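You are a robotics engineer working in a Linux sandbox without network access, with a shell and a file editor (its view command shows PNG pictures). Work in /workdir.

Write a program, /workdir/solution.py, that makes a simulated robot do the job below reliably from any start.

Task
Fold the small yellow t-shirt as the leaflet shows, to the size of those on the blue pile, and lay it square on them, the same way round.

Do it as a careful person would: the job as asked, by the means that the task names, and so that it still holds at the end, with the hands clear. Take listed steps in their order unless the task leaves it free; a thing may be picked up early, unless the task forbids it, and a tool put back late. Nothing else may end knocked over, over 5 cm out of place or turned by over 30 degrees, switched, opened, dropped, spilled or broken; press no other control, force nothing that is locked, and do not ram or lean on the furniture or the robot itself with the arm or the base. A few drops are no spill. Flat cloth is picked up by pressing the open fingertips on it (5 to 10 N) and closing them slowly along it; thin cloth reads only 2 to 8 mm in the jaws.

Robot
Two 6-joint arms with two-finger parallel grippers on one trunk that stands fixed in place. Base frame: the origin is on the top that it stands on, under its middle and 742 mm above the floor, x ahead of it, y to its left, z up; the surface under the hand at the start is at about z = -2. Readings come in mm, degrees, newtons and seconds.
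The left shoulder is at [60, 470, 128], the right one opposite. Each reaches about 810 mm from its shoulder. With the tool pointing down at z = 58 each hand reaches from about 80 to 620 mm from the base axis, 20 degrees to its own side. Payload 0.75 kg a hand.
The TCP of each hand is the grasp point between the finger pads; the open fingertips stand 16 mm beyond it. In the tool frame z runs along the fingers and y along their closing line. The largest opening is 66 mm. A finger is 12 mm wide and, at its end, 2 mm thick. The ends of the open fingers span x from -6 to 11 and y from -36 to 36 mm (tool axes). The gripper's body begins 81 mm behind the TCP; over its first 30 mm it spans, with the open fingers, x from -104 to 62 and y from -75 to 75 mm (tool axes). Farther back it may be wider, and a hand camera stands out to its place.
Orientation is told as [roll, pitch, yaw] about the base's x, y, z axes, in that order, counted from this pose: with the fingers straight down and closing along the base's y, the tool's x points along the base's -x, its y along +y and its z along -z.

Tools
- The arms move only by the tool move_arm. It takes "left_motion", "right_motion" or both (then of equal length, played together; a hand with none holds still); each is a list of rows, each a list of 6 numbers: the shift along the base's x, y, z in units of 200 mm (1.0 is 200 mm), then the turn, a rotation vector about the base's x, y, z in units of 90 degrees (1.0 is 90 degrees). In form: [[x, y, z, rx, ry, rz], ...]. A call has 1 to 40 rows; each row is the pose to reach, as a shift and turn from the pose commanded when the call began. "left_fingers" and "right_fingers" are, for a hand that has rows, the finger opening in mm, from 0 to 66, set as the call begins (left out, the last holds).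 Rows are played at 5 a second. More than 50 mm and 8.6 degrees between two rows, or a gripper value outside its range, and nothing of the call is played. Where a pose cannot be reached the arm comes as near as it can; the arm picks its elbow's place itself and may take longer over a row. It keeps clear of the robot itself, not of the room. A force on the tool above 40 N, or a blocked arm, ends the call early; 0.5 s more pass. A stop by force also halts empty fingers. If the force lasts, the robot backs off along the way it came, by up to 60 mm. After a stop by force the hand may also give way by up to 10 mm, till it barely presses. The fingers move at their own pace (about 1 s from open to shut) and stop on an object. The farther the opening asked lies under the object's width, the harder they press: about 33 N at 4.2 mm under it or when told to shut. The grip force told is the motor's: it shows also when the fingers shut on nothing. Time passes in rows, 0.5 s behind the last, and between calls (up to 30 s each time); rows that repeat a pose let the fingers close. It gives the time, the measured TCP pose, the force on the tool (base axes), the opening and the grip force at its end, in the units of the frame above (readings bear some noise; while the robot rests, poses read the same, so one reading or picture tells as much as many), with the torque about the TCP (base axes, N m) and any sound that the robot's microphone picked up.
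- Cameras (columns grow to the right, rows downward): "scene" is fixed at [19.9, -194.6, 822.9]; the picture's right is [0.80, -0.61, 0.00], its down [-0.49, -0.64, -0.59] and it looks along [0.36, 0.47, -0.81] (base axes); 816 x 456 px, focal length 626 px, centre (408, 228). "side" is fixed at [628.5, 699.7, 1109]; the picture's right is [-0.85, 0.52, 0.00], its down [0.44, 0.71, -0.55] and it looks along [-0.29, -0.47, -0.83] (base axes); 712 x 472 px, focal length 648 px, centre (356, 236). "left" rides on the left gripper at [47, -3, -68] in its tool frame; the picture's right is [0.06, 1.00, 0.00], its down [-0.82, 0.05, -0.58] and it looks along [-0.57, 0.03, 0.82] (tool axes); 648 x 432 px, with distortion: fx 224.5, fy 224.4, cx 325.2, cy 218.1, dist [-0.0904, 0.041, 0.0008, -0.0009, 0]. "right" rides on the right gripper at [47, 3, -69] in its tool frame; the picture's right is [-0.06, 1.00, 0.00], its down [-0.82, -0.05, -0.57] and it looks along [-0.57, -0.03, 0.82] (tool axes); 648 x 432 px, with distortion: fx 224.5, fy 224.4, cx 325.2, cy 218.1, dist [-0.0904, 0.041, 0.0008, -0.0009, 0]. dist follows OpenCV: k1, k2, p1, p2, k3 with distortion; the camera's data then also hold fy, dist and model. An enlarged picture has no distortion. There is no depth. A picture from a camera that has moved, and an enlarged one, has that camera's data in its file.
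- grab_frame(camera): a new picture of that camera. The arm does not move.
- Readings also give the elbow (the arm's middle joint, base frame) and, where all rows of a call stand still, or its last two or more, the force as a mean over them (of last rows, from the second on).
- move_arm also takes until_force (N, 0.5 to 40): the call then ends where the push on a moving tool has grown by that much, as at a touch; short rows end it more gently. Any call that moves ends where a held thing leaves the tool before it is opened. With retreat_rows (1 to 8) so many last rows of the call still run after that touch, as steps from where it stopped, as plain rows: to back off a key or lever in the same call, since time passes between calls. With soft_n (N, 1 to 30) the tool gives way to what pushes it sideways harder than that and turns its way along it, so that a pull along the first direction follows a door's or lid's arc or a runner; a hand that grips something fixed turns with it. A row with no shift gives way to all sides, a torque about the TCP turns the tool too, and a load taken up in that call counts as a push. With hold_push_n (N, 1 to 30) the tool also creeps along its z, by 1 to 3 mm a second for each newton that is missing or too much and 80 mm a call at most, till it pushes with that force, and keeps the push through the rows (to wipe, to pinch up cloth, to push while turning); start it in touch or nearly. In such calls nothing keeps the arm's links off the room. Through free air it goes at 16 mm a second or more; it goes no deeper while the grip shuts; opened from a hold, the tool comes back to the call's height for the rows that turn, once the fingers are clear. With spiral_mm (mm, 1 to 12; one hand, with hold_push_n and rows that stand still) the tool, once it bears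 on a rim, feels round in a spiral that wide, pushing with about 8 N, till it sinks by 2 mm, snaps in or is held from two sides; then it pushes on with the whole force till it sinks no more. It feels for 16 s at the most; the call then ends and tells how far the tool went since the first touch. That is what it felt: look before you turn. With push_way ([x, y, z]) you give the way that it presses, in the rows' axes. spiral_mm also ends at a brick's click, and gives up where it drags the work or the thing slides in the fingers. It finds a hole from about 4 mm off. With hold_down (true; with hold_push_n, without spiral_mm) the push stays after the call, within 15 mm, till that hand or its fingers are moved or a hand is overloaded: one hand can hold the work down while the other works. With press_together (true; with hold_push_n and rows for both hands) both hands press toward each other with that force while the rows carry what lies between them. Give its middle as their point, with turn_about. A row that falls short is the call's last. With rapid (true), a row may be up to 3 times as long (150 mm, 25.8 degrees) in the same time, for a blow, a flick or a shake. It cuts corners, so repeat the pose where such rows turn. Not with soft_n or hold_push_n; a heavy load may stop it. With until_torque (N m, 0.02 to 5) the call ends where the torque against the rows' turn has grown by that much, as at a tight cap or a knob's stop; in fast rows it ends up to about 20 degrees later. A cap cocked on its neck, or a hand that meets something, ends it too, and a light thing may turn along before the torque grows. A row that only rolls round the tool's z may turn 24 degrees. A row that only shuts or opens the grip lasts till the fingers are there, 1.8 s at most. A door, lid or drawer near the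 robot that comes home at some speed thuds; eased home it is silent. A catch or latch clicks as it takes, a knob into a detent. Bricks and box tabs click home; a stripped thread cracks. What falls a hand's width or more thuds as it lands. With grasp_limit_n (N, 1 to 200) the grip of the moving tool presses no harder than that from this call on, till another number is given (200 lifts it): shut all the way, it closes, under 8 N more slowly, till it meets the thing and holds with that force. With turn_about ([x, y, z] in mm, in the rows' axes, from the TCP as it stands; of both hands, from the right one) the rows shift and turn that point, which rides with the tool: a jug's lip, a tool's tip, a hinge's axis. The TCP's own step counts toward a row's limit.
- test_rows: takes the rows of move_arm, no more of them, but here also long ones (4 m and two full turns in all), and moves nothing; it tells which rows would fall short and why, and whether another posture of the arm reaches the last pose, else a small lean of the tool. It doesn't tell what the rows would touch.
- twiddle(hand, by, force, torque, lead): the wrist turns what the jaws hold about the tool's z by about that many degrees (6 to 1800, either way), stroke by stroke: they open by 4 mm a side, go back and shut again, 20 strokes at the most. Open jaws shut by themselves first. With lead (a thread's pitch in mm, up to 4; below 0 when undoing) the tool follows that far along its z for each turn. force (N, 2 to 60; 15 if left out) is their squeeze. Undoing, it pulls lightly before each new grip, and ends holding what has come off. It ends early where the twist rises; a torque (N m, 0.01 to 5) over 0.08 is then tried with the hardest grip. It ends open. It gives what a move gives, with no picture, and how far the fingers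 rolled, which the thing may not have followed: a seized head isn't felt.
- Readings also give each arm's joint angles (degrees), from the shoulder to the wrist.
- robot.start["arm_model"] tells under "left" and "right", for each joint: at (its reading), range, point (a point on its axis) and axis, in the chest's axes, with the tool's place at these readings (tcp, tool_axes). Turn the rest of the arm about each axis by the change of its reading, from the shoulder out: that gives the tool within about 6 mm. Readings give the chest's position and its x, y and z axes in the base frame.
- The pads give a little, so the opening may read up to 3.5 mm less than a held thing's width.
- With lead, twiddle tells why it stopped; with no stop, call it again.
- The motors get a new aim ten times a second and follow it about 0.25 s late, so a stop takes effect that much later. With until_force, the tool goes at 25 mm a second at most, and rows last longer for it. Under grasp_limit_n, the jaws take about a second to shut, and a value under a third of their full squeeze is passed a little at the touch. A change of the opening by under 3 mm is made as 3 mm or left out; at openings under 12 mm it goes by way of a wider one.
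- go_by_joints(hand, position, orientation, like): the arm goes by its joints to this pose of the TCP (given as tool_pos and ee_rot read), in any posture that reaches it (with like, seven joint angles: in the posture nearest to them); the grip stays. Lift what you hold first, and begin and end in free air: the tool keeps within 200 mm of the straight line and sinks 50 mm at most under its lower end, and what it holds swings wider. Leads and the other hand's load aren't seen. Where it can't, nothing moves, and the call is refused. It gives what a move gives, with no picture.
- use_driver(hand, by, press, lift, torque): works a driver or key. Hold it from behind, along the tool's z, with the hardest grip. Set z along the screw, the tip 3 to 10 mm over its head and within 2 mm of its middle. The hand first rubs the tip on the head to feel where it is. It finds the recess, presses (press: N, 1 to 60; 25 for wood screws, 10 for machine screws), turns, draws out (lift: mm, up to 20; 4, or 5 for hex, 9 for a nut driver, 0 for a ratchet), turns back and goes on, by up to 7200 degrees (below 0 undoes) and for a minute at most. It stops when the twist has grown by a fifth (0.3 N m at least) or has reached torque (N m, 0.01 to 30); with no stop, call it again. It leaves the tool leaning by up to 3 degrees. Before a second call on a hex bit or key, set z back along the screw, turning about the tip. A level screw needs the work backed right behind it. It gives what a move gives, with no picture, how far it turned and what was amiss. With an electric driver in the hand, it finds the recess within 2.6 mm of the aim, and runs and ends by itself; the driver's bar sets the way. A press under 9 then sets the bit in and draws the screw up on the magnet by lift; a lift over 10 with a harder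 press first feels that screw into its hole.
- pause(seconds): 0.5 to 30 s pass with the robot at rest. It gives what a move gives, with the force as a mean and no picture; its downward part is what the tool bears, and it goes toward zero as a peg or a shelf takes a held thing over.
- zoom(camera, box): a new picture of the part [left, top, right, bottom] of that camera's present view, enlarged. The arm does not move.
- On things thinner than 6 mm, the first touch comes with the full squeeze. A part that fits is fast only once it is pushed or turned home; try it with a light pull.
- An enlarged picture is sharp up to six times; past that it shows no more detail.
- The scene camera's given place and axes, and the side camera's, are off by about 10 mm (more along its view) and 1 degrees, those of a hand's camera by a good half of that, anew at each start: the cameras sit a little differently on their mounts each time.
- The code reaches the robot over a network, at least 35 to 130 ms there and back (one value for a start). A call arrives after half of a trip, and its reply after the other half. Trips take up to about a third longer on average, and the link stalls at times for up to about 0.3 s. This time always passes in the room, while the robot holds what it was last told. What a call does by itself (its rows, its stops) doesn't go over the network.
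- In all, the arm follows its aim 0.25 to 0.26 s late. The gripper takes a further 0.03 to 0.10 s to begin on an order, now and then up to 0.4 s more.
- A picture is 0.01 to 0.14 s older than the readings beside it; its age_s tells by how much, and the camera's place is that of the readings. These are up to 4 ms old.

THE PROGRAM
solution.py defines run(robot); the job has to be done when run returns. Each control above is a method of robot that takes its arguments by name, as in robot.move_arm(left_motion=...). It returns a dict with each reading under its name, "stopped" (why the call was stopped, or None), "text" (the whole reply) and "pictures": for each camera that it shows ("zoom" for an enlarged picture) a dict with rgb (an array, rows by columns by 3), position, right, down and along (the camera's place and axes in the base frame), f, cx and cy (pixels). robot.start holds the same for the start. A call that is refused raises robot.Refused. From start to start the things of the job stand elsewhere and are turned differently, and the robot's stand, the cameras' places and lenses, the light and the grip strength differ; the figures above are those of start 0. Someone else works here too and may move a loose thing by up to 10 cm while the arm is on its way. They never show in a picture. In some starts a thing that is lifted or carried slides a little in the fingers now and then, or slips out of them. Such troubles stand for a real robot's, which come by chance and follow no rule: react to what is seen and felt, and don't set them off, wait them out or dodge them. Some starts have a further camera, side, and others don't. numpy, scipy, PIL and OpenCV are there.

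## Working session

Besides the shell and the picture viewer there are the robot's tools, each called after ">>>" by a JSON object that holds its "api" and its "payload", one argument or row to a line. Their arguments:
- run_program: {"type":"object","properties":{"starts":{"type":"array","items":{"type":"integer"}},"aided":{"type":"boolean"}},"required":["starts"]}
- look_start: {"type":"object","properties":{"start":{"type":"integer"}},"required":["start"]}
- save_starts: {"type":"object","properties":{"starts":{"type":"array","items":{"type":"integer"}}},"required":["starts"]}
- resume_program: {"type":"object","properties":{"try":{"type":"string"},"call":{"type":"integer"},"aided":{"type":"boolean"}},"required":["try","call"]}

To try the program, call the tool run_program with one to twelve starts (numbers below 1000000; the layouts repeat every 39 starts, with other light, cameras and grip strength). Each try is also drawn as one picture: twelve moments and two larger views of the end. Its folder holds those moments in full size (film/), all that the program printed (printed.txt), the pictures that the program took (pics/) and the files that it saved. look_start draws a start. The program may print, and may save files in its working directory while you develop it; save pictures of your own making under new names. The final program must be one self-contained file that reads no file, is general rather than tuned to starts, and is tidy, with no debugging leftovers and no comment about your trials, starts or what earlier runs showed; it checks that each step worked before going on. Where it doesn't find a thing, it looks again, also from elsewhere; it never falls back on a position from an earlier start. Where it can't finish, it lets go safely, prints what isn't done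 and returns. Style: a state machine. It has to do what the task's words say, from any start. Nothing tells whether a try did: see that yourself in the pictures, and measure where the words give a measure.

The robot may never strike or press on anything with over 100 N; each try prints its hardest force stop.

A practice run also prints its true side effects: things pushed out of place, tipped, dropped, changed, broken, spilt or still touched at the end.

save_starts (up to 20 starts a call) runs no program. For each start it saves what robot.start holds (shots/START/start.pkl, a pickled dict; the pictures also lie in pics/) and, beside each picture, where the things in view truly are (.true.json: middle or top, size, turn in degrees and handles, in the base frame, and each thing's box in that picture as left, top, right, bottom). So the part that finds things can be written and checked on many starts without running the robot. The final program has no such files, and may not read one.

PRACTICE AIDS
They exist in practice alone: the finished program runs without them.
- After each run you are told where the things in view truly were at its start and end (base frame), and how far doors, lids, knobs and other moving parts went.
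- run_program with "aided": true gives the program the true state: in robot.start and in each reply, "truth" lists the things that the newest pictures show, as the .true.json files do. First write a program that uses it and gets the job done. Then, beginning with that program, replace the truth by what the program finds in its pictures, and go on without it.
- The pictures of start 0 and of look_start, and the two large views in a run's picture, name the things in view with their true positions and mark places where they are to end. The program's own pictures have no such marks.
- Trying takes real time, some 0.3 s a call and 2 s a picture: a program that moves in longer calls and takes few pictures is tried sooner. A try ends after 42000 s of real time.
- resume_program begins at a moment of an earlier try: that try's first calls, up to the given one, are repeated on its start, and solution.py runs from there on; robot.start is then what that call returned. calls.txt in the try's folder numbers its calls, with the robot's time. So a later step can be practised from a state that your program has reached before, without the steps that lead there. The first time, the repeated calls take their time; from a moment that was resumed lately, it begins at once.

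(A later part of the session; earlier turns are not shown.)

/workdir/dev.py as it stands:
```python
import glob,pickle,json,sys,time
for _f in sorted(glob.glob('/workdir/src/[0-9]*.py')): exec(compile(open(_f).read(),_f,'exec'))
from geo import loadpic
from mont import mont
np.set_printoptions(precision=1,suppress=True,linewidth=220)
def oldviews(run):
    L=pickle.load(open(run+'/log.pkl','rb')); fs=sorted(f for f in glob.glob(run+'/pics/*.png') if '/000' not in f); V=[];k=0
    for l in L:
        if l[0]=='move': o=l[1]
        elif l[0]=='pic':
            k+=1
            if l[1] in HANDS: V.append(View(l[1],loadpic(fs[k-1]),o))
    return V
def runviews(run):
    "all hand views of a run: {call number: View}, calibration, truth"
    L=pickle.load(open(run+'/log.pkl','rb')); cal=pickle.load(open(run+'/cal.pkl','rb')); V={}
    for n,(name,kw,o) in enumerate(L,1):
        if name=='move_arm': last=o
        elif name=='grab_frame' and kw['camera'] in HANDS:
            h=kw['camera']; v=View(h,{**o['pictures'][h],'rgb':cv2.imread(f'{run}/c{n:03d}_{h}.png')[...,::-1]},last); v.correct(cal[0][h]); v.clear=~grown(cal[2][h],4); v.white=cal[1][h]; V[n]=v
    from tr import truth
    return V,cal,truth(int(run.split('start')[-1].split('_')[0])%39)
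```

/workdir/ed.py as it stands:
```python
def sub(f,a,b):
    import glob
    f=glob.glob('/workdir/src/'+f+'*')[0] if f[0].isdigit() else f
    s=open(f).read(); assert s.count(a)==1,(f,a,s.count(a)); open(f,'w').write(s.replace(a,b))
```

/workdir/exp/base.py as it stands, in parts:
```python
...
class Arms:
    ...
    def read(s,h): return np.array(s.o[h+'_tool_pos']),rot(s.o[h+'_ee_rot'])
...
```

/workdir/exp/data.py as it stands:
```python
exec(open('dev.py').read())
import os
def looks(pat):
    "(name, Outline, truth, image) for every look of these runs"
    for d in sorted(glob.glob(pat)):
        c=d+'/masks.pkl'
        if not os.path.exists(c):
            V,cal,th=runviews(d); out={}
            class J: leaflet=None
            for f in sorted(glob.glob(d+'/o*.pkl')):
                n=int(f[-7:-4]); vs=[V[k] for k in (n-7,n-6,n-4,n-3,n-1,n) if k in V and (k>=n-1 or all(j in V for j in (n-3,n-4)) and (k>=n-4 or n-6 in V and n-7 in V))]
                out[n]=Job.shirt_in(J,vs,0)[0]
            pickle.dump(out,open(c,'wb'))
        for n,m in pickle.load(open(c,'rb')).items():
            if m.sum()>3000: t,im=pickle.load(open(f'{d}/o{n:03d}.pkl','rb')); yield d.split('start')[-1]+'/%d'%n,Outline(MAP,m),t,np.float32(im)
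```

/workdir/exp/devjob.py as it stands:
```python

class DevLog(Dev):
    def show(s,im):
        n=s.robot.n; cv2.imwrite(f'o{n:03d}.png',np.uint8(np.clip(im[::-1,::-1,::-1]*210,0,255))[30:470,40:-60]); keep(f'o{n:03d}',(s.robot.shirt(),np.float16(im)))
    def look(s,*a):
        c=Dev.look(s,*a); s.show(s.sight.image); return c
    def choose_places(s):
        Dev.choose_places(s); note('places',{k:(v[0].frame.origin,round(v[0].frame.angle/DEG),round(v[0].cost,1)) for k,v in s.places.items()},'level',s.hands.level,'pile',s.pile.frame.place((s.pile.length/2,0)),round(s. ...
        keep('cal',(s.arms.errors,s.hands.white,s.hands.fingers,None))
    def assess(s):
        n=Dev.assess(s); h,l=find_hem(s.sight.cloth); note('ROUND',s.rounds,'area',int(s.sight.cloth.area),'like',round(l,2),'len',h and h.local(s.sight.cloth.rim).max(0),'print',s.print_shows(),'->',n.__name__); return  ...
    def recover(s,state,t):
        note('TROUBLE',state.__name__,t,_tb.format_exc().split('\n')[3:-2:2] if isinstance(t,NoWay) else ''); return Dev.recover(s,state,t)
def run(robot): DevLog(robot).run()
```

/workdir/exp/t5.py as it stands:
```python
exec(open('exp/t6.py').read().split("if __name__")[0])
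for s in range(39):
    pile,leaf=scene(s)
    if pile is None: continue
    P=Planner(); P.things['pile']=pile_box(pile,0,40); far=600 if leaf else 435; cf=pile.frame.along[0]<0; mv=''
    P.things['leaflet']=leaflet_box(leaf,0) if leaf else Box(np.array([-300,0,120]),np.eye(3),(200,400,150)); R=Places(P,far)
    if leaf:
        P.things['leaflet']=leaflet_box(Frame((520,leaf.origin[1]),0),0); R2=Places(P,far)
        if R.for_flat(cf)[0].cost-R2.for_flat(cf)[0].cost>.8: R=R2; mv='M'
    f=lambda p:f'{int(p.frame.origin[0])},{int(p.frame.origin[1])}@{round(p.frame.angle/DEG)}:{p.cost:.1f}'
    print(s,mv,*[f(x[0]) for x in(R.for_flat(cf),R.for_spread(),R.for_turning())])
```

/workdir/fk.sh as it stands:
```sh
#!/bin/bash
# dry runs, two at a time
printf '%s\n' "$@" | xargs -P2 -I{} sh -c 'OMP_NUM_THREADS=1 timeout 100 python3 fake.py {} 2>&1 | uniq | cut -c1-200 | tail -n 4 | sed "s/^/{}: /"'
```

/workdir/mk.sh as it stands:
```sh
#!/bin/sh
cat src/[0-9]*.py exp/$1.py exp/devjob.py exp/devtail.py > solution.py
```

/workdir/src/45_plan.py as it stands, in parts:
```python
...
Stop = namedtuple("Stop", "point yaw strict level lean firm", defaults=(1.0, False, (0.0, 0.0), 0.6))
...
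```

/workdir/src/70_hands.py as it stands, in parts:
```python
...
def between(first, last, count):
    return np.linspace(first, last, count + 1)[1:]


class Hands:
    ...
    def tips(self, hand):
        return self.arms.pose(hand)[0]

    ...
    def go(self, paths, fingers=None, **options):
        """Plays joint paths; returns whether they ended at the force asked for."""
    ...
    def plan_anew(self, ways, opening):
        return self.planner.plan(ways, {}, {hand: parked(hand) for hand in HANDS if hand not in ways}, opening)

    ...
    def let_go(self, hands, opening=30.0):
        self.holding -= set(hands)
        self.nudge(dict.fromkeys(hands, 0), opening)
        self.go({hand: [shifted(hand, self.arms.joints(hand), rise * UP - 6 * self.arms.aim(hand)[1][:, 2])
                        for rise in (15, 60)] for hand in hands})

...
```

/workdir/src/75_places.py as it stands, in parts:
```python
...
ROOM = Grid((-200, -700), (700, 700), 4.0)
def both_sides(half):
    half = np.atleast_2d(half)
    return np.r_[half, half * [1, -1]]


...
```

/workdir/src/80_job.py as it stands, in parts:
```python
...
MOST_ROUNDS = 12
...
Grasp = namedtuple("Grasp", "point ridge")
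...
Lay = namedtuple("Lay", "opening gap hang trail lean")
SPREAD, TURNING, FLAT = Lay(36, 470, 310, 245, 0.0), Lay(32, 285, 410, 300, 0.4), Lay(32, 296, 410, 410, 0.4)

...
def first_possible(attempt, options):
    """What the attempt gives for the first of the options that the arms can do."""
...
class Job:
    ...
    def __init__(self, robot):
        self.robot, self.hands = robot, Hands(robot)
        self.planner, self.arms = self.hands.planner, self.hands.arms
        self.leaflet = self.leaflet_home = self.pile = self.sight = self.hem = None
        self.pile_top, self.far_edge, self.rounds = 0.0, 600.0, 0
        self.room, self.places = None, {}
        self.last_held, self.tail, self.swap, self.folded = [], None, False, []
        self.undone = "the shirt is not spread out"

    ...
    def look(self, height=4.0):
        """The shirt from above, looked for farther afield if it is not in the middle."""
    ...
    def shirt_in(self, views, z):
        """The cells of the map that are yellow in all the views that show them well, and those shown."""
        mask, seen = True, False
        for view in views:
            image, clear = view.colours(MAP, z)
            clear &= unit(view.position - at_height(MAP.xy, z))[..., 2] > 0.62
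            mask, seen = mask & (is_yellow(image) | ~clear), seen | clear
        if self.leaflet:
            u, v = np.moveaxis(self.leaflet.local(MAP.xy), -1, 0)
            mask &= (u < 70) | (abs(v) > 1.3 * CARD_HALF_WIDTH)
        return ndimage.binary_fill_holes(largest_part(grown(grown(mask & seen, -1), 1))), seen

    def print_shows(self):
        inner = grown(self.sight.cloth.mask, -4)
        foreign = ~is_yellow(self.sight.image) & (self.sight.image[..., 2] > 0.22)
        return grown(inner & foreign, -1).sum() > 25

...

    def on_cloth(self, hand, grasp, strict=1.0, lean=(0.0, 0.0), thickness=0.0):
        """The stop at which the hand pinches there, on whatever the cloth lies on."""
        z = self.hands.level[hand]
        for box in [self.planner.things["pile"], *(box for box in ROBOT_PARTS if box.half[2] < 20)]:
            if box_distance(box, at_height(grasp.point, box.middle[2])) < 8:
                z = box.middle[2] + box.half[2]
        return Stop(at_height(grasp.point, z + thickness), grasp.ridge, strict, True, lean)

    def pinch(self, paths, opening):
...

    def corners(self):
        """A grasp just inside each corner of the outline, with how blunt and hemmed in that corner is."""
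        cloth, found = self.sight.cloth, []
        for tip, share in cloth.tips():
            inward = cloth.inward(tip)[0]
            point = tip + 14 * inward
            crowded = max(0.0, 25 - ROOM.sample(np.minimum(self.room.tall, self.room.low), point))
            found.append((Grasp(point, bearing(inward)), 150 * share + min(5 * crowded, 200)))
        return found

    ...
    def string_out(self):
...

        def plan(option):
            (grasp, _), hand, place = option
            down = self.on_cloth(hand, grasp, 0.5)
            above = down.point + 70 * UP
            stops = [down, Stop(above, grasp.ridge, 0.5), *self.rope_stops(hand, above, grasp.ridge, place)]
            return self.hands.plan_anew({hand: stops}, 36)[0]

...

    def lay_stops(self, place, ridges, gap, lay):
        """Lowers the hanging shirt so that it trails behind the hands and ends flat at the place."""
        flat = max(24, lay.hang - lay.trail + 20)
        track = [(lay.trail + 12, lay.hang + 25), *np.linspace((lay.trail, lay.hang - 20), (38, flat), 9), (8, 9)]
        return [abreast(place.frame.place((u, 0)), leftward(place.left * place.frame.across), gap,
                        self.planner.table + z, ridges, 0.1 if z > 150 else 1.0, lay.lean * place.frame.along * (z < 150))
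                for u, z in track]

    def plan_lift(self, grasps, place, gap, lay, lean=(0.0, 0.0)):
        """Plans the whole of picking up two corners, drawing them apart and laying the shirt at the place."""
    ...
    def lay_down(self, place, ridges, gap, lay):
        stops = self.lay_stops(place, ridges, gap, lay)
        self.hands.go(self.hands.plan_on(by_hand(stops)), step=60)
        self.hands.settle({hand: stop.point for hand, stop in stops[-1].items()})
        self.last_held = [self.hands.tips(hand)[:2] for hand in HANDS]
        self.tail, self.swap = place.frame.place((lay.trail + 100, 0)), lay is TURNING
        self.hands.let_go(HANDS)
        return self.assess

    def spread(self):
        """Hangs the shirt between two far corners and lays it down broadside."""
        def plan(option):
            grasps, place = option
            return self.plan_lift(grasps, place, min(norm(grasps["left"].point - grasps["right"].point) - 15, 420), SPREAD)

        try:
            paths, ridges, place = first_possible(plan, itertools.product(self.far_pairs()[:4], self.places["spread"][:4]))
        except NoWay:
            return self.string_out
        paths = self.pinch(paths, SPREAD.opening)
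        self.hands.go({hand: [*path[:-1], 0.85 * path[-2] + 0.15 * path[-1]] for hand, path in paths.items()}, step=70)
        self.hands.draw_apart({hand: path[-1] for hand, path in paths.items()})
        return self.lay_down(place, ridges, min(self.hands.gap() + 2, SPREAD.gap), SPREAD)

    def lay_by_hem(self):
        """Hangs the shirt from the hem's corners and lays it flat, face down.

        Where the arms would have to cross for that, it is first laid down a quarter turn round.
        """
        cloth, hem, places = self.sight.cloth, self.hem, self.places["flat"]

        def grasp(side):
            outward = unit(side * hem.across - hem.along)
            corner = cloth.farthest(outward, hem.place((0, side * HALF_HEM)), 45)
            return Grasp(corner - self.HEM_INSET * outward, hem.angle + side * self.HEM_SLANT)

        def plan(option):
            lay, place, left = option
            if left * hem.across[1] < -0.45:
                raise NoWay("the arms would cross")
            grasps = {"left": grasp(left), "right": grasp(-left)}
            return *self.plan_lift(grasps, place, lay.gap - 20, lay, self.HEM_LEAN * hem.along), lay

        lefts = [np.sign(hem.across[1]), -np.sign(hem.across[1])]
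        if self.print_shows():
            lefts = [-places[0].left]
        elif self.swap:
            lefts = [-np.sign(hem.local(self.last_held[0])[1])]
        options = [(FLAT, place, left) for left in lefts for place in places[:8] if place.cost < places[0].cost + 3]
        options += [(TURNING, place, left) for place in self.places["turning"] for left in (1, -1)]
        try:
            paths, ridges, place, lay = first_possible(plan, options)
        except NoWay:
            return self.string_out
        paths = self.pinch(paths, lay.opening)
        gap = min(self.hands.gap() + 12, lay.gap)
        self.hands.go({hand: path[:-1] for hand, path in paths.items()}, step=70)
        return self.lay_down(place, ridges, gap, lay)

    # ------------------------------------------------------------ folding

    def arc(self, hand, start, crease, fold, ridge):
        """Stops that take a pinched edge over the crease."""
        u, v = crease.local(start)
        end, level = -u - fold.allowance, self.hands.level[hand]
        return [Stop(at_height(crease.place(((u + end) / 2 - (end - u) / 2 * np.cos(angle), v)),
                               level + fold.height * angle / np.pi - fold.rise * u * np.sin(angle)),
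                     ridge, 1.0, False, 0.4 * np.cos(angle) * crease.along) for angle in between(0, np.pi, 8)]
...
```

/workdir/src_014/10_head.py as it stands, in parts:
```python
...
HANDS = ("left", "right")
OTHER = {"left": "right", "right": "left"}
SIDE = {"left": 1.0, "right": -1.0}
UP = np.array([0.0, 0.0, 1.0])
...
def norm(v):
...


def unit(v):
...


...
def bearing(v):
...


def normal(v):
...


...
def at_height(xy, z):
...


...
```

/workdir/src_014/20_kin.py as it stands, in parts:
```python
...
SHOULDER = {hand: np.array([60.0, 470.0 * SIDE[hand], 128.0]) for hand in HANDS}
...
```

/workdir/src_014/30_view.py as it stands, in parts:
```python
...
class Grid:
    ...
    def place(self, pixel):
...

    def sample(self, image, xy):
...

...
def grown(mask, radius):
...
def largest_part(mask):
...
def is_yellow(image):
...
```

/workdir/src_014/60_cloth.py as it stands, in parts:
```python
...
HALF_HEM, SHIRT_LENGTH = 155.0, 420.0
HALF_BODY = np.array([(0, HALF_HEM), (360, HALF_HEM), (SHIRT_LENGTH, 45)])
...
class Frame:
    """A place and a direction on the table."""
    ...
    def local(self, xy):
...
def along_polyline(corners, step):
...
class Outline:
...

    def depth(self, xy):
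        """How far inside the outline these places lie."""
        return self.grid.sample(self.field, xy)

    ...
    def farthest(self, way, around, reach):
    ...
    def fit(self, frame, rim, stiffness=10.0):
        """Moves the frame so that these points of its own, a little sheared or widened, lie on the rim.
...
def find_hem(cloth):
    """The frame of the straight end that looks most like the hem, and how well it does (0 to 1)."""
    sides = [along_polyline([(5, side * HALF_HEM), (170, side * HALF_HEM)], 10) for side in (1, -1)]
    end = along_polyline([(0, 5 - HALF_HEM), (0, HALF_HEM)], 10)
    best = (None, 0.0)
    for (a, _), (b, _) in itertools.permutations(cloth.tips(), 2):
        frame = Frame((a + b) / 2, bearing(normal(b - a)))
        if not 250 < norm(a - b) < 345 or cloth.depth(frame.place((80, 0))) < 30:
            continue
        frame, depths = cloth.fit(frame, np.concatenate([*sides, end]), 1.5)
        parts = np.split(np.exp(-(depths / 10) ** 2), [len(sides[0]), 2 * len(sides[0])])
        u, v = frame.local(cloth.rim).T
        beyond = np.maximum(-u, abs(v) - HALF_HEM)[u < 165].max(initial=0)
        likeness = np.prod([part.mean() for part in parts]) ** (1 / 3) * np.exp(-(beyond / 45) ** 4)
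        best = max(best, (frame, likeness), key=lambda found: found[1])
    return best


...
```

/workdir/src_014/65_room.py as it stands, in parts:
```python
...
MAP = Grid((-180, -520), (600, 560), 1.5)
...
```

```bash
cd /workdir && cat > /tmp/a.py <<'EOF'
exec(open('exp/data.py').read())
def find_hem2(cloth):
    sides = [along_polyline([(5, side * HALF_HEM), (125, side * HALF_HEM)], 10) for side in (1, -1)]
    end = along_polyline([(0, 5 - HALF_HEM), (0, HALF_HEM)], 10)
    best = (None, 0.0)
    for (a, _), (b, _) in itertools.permutations(cloth.tips(), 2):
        frame = Frame((a + b) / 2, bearing(normal(b - a)))
        if not 250 < norm(a - b) < 345 or cloth.depth(frame.place((80, 0))) < 30:
            continue
        frame, depths = cloth.fit(frame, np.concatenate([*sides, end]), 1.0)
        parts = np.split(np.exp(-(depths / 10) ** 2), [len(sides[0]), 2 * len(sides[0])])
        u, v = frame.local(cloth.rim).T
        beyond = np.maximum(-u, abs(v) - HALF_HEM)[u < 125].max(initial=0)
        likeness = np.prod([part.mean() for part in parts]) ** (1 / 3) * np.exp(-(beyond / 55) ** 4)
        best = max(best, (frame, likeness), key=lambda found: found[1])
    return best
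R=[]
for name,O,t,im in looks('runs/01[04]_*'):
    if O.area<70000: continue
    h,l=find_hem2(O)
    if l<.5: continue
    c=h.local(np.array(t['own_corners'][:2])); e=norm(abs(c)-[0,152]).max(); R.append((e<45,round(l,2),round(find_hem(O)[1],2),int(O.area/1000),int(e),int(h.local(O.rim)[:,0].max()),name))
for ok in (False,True): print(ok,'; '.join(' '.join(map(str,r[1:])) for r in sorted(R) if r[0]==ok and (r[1]<.9 if ok else r[1]>.65)))
print(sorted((r[5],r[4]) for r in R if r[0] and r[5]>340))
EOF
python3 /tmp/a.py
```

```text
False 0.68 0.62 94 368 421 1177/173; 0.69 0.62 74 59 386 1207/85; 0.7 0.62 85 148 438 1025/99; 0.7 0.63 87 437 425 1171/131; 0.72 0.63 81 362 384 1176/178; 0.73 0.58 92 362 385 1174/255; 0.74 0.67 92 465 453 1174/156; 0.75 0.64 84 361 389 1176/205; 0.75 0.72 91 415 414 1182/148; 0.76 0.69 104 380 434 1177/153; 0.77 0.72 94 410 408 1173/224; 0.77 0.72 97 373 405 1176/163; 0.78 0.67 91 422 413 1173/195; 0.78 0.69 86 391 394 1193/187; 0.78 0.7 82 70 416 1182/316; 0.78 0.72 91 50 296 1207/147; 0.79 0.74 95 396 444 1181/186; 0.8 0.7 105 368 409 1174/217; 0.85 0.8 101 395 444 1181/174; 0.86 0.81 100 385 409 1193/171; 0.87 0.88 98 46 307 1035/190; 0.9 0.91 98 46 308 1035/178; 0.91 0.91 98 45 308 1035/166; 0.91 0.92 98 46 308 1035/153; 0.91 0.92 99 45 310 1035/129; 0.91 0.92 99 46 309 1035/141; 0.91 0.92 123 55 403 1176/149; 0.92 0.92 103 73 367 1207/224; 0.93 0.9 109 80 371 1170/191; 0.93 0.91 107 48 379 1171/207; 0.93 0.93 105 53 315 1019/221; 0.94 0.92 108 47 381 1171/193; 0.95 0.94 104 65 331 1019/184; 0.96 0.95 100 54 355 1207/184; 0.96 0.96 107 59 363 1207/201; 0.96 0.96 115 47 384 1171/223; 0.99 0.58 90 104 399 1174/231
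True 0.7 0.49 70 35 381 1174/93; 0.71 0.64 84 16 412 1050/227; 0.75 0.61 76 29 349 1051/178; 0.75 0.63 76 29 345 1051/141; 0.75 0.64 76 30 345 1051/129; 0.76 0.64 76 27 348 1051/153; 0.77 0.64 76 29 348 1051/165; 0.78 0.71 74 25 313 1050/86; 0.78 0.81 103 31 331 1020/75; 0.79 0.6 76 40 341 1051/79; 0.79 0.66 75 44 327 1051/65; 0.8 0.75 96 24 300 1171/178; 0.81 0.53 76 38 341 1051/92; 0.82 0.58 77 36 345 1051/105; 0.82 0.61 77 34 344 1051/117; 0.82 0.86 111 30 336 1033/143; 0.82 0.86 113 38 339 1033/118; 0.83 0.83 95 28 290 1187/219; 0.83 0.83 95 41 300 1176/134; 0.84 0.76 79 42 406 1187/152; 0.85 0.87 97 10 291 1182/92; 0.85 0.88 109 31 341 1033/159; 0.85 0.88 113 37 338 1033/106; 0.86 0.66 94 8 302 1173/104; 0.86 0.89 111 30 336 1033/131; 0.89 0.85 129 30 408 1024/98; 0.89 0.91 109 22 339 1033/190; 0.89 0.91 110 29 340 1033/174
[(341, 31), (341, 38), (341, 40), (342, 7), (342, 27), (344, 34), (345, 29), (345, 30), (345, 36), (347, 16), (348, 27), (348, 29), (349, 29), (360, 26), (368, 7), (372, 16), (381, 35), (391, 31), (400, 38), (406, 42), (408, 30), (408, 31), (412, 16), (413, 41), (414, 6), (419, 30), (421, 9), (425, 8), (425, 24), (426, 21), (428, 5), (428, 21), (428, 32), (430, 11), (430, 19), (430, 22), (435, 3), (436, 13)]
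```

```bash
cd /workdir && python3 - <<'EOF'
from ed import sub
sub('60','(170, side * HALF_HEM)','(125, side * HALF_HEM)'); sub('60','end]), 1.5)','end]), 1.0)'); sub('60','[u < 165]','[u < 125]'); sub('60','(beyond / 45)','(beyond / 55)')
sub('60','''    def depth(self, xy):''','''    def core(self):
        return np.average(self.points, 0, self.field[self.mask] ** 4)

    def depth(self, xy):''')
sub('80','return ndimage.binary_fill_holes(largest_part(grown(grown(mask & seen, -1), 1))), seen','return grown(ndimage.binary_fill_holes(grown(largest_part(grown(mask & seen, -1)), 7)), -6), seen')
s=open('src/80_job.py').read()
def cut(a,b,new):
    global s
    i=s.index(a); j=s.index(b,i); s=s[:i]+new+s[j:]
cut('SPREAD, TURNING, FLAT =','\n','SPREAD, FLAT = Lay(36, 470, 310, 310, 0.0), Lay(32, 298, 410, 415, 0.4)')
cut('    def print_shows','    def on_cloth','''    def print_shows(self, below=np.inf):
        """Whether the print on the chest shows, no farther from the hem than this."""
        inner = grown(self.sight.cloth.mask, -4) & (self.hem.local(MAP.xy)[..., 0] < below)
        foreign = ~is_yellow(self.sight.image) & (self.sight.image[..., 2] > 0.22)
        return grown(inner & foreign, -1).sum() > 25

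    def assess(self):
        """Looks at how the shirt lies and chooses the step that opens it further."""
        self.rounds += 1
        if self.rounds > MOST_ROUNDS:
            return self.finish
        self.undone, self.folded = "the shirt is not spread out", []
        cloth = self.look()
        self.hem, likeness = find_hem(cloth)
        if likeness < 0.77 or cloth.area < 85000:
            return self.spread_by_ends if self.far_pairs() else self.string_out
        length = self.hem.local(cloth.rim)[:, 0].max()
        if self.print_shows(length - 40):
            return self.turn_over
        if self.lies_flat():
            return self.fold_side
        facing = self.hem.along @ self.places["flat"][0].frame.along > 0.2
        return self.lay_by_hem if facing and self.last_lay is not FLAT else self.spread_by_sleeves

    def lies_flat(self):
        cloth = self.sight.cloth
        u, v = self.hem.local(cloth.rim).T
        shoulders = cloth.depth(self.hem.place(both_sides(along_polyline(HALF_BODY[1:], 15))))
        return (u.max() > SHIRT_LENGTH - 15 and shoulders.min() > -25 and min(v.max(), -v.min()) > HALF_HEM + 22)

''')
cut('    def corners(self','    def lay_stops','''    def corner(self, tip):
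        inward = self.sight.cloth.inward(tip)[0]
        return Grasp(tip + 14 * inward, bearing(inward))

    def crowded(self, point):
        return min(200.0, 5 * max(0.0, 22 - ROOM.sample(np.minimum(self.room.tall, self.room.low), point)))

    def sleeve_tips(self):
        """The outermost corners of the sleeves, by the hand on whose side they lie."""
        cloth, hem = self.sight.cloth, self.hem
        sides = {hand: SIDE[hand] * np.sign(hem.across[1]) for hand in HANDS}
        return {hand: self.corner(cloth.farthest(side * hem.across + 0.4 * hem.along, hem.place((300, side * 200)), 130))
                for hand, side in sides.items()}

    def far_pairs(self):
        """Pairs of sharp corners so far apart that they are ends of the shirt, other than those last held."""
        pairs, least = [], 375 if self.last_lay else 410
        corners = [(self.corner(tip), share) for tip, share in self.sight.cloth.tips()]
        for (a, share_a), (b, share_b) in itertools.permutations(corners, 2):
            span, leftness = norm(a.point - b.point), unit(a.point - b.point)[1]
            again = sum(min(norm(a.point - held), norm(b.point - held)) < 70 for held in self.last_held) == 2
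            if span > least and not again and leftness > -0.2:
                cost = 400 * (share_a + share_b) + self.crowded(a.point) + self.crowded(b.point) - span - 20 * leftness
                pairs.append((cost, {"left": a, "right": b}))
        return [pair for _, pair in sorted(pairs, key=lambda found: found[0])]

    def rope_stops(self, hand, start, ridge, place):
        """Lifts the shirt clear from the start and draws it out along the table."""
        side = place.left * SIDE[hand]
        too_far = max(0.0, norm(place.frame.place((0, -270 * side)) - SHOULDER[hand][:2]) - 630)
        top = at_height(place.frame.place((0, (too_far - 270) * side)), 535)
        end = at_height(place.frame.place((0, (too_far + 265) * side)), 40)
        self.last_held, self.last_lay, self.tail = [], None, top[:2]
        return [Stop(point, ridge, 0.02) for point in [*between(start, top, 7), top, *between(top, end, 9)]]

    def hang_from(self, grasps):
        """Hangs the shirt from the first of these corners in reach and lays it down lengthwise, away from the pile."""
        first = "left" if self.pile.frame.origin[1] < 0 else "right"

        def plan(option):
            grasp, hand, place = option
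            down = self.on_cloth(hand, grasp, 0.5)
            above = down.point + 70 * UP
            stops = [down, Stop(above, grasp.ridge, 0.5), *self.rope_stops(hand, above, grasp.ridge, place)]
            return self.hands.plan_anew({hand: stops}, 36)[0]

        paths = first_possible(plan, itertools.product(grasps, (first, OTHER[first]), self.places["rope"][:3]))
        self.hands.go(self.pinch(paths, 36), step=70)
        self.hands.let_go(paths)
        return self.assess

    def string_out(self):
        """Takes the corner that sticks out most, or that hung lowest, so that an end of the shirt comes out."""
        cloth = self.sight.cloth
        tips = sorted(cloth.tips(), key=lambda tip: self.crowded(self.corner(tip[0]).point) + (
            50 * tip[1] - norm(tip[0] - cloth.core()) if self.tail is None else 300 * tip[1] + norm(tip[0] - self.tail)))
        return self.hang_from([self.corner(tip) for tip, _ in tips])

    def turn_over(self):
        """Takes the sleeve next to the pile over to the other side, which turns the shirt face down."""
        return self.hang_from([self.sleeve_tips()["left" if self.pile.frame.origin[1] > 0 else "right"]])

''')
cut('        self.tail, self.swap = place','\n','        self.last_lay, self.tail = lay, place.frame.place((lay.trail + 100, 0))')
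cut('        self.last_held, self.tail, self.swap, self.folded','\n','        self.last_held, self.last_lay, self.tail, self.folded = [], None, None, []')
cut('    def spread(self)','        def plan(option)','''    def spread_by_ends(self):
        return self.spread(self.far_pairs()[:4])

    def spread_by_sleeves(self):
        return self.spread([self.sleeve_tips()])

    def spread(self, pairs):
        """Hangs the shirt between the first of these pairs of corners in reach and lays it down broadside."""
''')
s=s.replace('itertools.product(self.far_pairs()[:4], self.places["spread"][:4])','itertools.product(pairs, self.places["spread"][:4])')
cut('    def lay_by_hem','    # ------------------------------------------------------------ folding','''    def lay_by_hem(self):
        """Hangs the shirt from the hem's corners and lays it flat, the same side up."""
        cloth, hem, grasps = self.sight.cloth, self.hem, {}
        for hand in HANDS:
            side = SIDE[hand] * np.sign(hem.across[1])
            outward = unit(side * hem.across - hem.along)
            corner = cloth.farthest(outward, hem.place((0, side * HALF_HEM)), 45)
            grasps[hand] = Grasp(corner - self.HEM_INSET * outward, hem.angle + side * self.HEM_SLANT)
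        try:
            paths, ridges, place = first_possible(
                lambda place: self.plan_lift(grasps, place, FLAT.gap - 20, FLAT, self.HEM_LEAN * hem.along), self.places["flat"][:5])
        except NoWay:
            return self.spread_by_sleeves
        paths = self.pinch(paths, FLAT.opening)
        gap = min(self.hands.gap() + 12, FLAT.gap)
        self.hands.go({hand: path[:-1] for hand, path in paths.items()}, step=70)
        return self.lay_down(place, ridges, gap, FLAT)

''')
open('src/80_job.py','w').write(s)
sub('/workdir/exp/devjob.py',"'print',s.print_shows(),","'print',h and s.print_shows(),")
EOF
sed -i 's/R.for_spread(),R.for_turning()/R.for_spread(cf),R.for_rope()/' exp/t5.py; ./mk.sh r2; ./fk.sh 1050 1020 1031 1170; grep -h NOTE /tmp/f_start{1050,1020,1031,1170}/notes.txt | head -12;  python3 exp/t5.py | paste - -
```

```text
1020: 1020 6 time 246
1050: 1050 36 time 261
1031: 1031 17 time 226
1170: 1170 0 time 227
0  432,116@175:6.8 156,284@-20:0.4 204,152@68:1.0	1  456,80@175:0.7 132,116@-15:0.2 336,68@0:0.0
2  60,-112@-5:0.8 372,-112@170:1.9 216,-160@15:0.3	3 M 444,152@185:4.2 60,92@20:0.5 204,164@90:1.2
4 M 468,68@170:1.5 144,140@-20:0.2 360,-4@0:0.0	5 M 492,44@180:0.0 168,-4@0:0.0 252,-4@0:0.0
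6  456,80@175:0.4 168,116@-10:0.0 240,140@338:0.2	7 M 432,236@205:2.9 144,164@-20:0.3 336,-4@0:0.0
8  420,164@185:6.2 156,284@-20:0.4 204,164@90:1.2	9  60,-112@-5:0.9 312,-232@155:2.8 192,-112@308:0.4
10 M 480,92@180:0.1 132,44@20:0.1 288,-4@0:0.0	11  456,92@180:0.8 156,284@-25:0.3 240,128@172:0.0
12  456,116@180:1.9 108,272@-40:0.4 384,-16@188:0.0	13  456,92@175:1.5 168,284@-20:0.2 288,104@232:0.4
14 M 480,104@180:0.2 132,116@-20:0.1 348,80@0:0.0	15 M 444,92@175:2.5 132,284@-35:0.3 240,80@240:0.4
16  60,-112@-5:0.8 336,-184@160:2.0 288,-112@345:0.1	17  60,-112@-5:0.8 396,-52@180:1.0 336,-4@0:0.0
18  444,92@175:2.0 120,284@-35:0.4 348,-4@188:0.0	19  456,80@175:0.3 132,80@-10:0.1 240,128@172:0.0
20 M 480,80@175:0.1 132,128@-20:0.1 384,-4@188:0.0	21 M 480,80@175:0.2 132,80@-10:0.0 228,140@345:0.1
22 M 492,104@180:0.4 132,116@-20:0.1 384,56@0:0.0	23 M 480,92@180:0.1 144,140@-20:0.2 360,-4@0:0.0
25 M 468,140@190:0.6 132,32@20:0.1 312,-4@0:0.0	26  456,92@175:1.7 120,284@-35:0.3 276,104@30:0.3
27 M 456,92@175:1.2 156,284@-25:0.3 204,128@68:0.6	28 M 480,92@175:0.9 144,140@-20:0.2 336,-4@0:0.0
29  60,-112@-5:0.8 312,-220@155:2.4 192,-112@308:0.4	30 M 468,-4@160:0.8 156,128@-15:0.1 300,116@15:0.1
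31 M 456,56@160:7.9 132,284@-35:0.3 408,-4@0:0.1	32 M 492,116@180:1.3 168,272@-20:0.2 360,-4@0:0.0
33 M 480,68@175:0.0 168,32@5:0.0 276,-4@0:0.0	34  48,-136@-10:1.4 312,-232@155:2.6 180,-160@120:1.7
35 M 456,80@175:0.8 144,116@-15:0.1 312,104@202:0.1	36 M 480,68@175:0.0 156,104@-10:0.0 264,116@0:0.0
37  60,-112@-5:0.8 372,-88@170:1.2 240,-124@188:0.0	38 M 456,92@175:1.4 132,284@-35:0.3 360,68@15:0.1
```

>>> {"api": "resume_program", "payload": {
  "try": "010_start1050",
  "call": 150,
  "aided": true
}}

```text
start 1050: the program ran to its end; ended at 340 s after 81 calls; force stops 0; side effects: none; picture: runs/015_start1050/film.png
truly, at the start (base frame, mm): small yellow t-shirt middle [295.0, 64.0, 17.0], its own corners (two of the hem, then the upper outer ends) [[240.0, 65.0, -2.0], [301.0, 67.0, -3.0], [298.0, -6.0, -4.0], [306.0, 186.0, -3.0]], the middle of its top edge [352.0, 75.0, -3.0], 22% lying open; folded blue t-shirt middle [197.0, -262.0, 26.0], turned -93.0 degrees; leaflet middle [585.0, 33.0, 128.0], turned -111.0 degrees; folded blue t-shirt middle [195.0, -272.0, 5.0], turned -96.0 degrees
truly, at the end (base frame, mm): small yellow t-shirt middle [181.0, -232.0, 52.0], its own corners (two of the hem, then the upper outer ends) [[299.0, -217.0, 64.0], [284.0, -300.0, 60.0], [164.0, -207.0, 55.0], [183.0, -263.0, 56.0]], the middle of its top edge [185.0, -130.0, 31.0], 32% lying open; folded blue t-shirt middle [204.0, -260.0, 26.0], turned -98.0 degrees; folded blue t-shirt middle [200.0, -273.0, 5.0], turned -99.0 degrees
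```

```bash
cd /workdir; cat > sh.sh <<'EOF'
#!/bin/bash
awk -v a=$3 -v b=$4 '/^#/{n=substr($1,2)+0} n>=a&&n<=b' runs/$1_*$2*/notes.txt | grep -v " pic " | sed 's/  */ /g;s/ rows//;s/[0-9.]*s\/[0-9]* //;s/\[ /[/g;s/, /,/g' | cut -c1-140
EOF
chmod +x sh.sh; python3 summ.py 015; G=1 T=1 python3 crop.py 015 5 330 1050/0-999
```

```text
1050 
    6 NOTE fold_side 
    13 NOTE draw_nearer 
    13 NOTE slide [498.8  70.6] 179 to [490.1  -9.3] 179 
    17 NOTE check_side 
    23 NOTE fold_side 
    32 NOTE check_side 
    38 NOTE fold_hem 
    47 BLOCK strip [492.  -11.5] 176.4 [425.  171.7   8.6   9.6] 
    47 NOTE draw_clear 
    47 NOTE slide [284.3   1.4] 176 to [394.1  -5.4] 176 
    55 NOTE carry_to_pile 
    79 NOTE check_pile 
    79 BLOCK packet [386.9  -4.7] 173.7 [225.3 183.8   3.3   9.7] 
    81 BLOCK laid [-4.5 42.9] -12.8 [257.2 191.7  13.2  20.7] 
    81 BLOCK pile [  87.9 -257.7] -2.7 [217.3 177.7   6.7   6.4]
```

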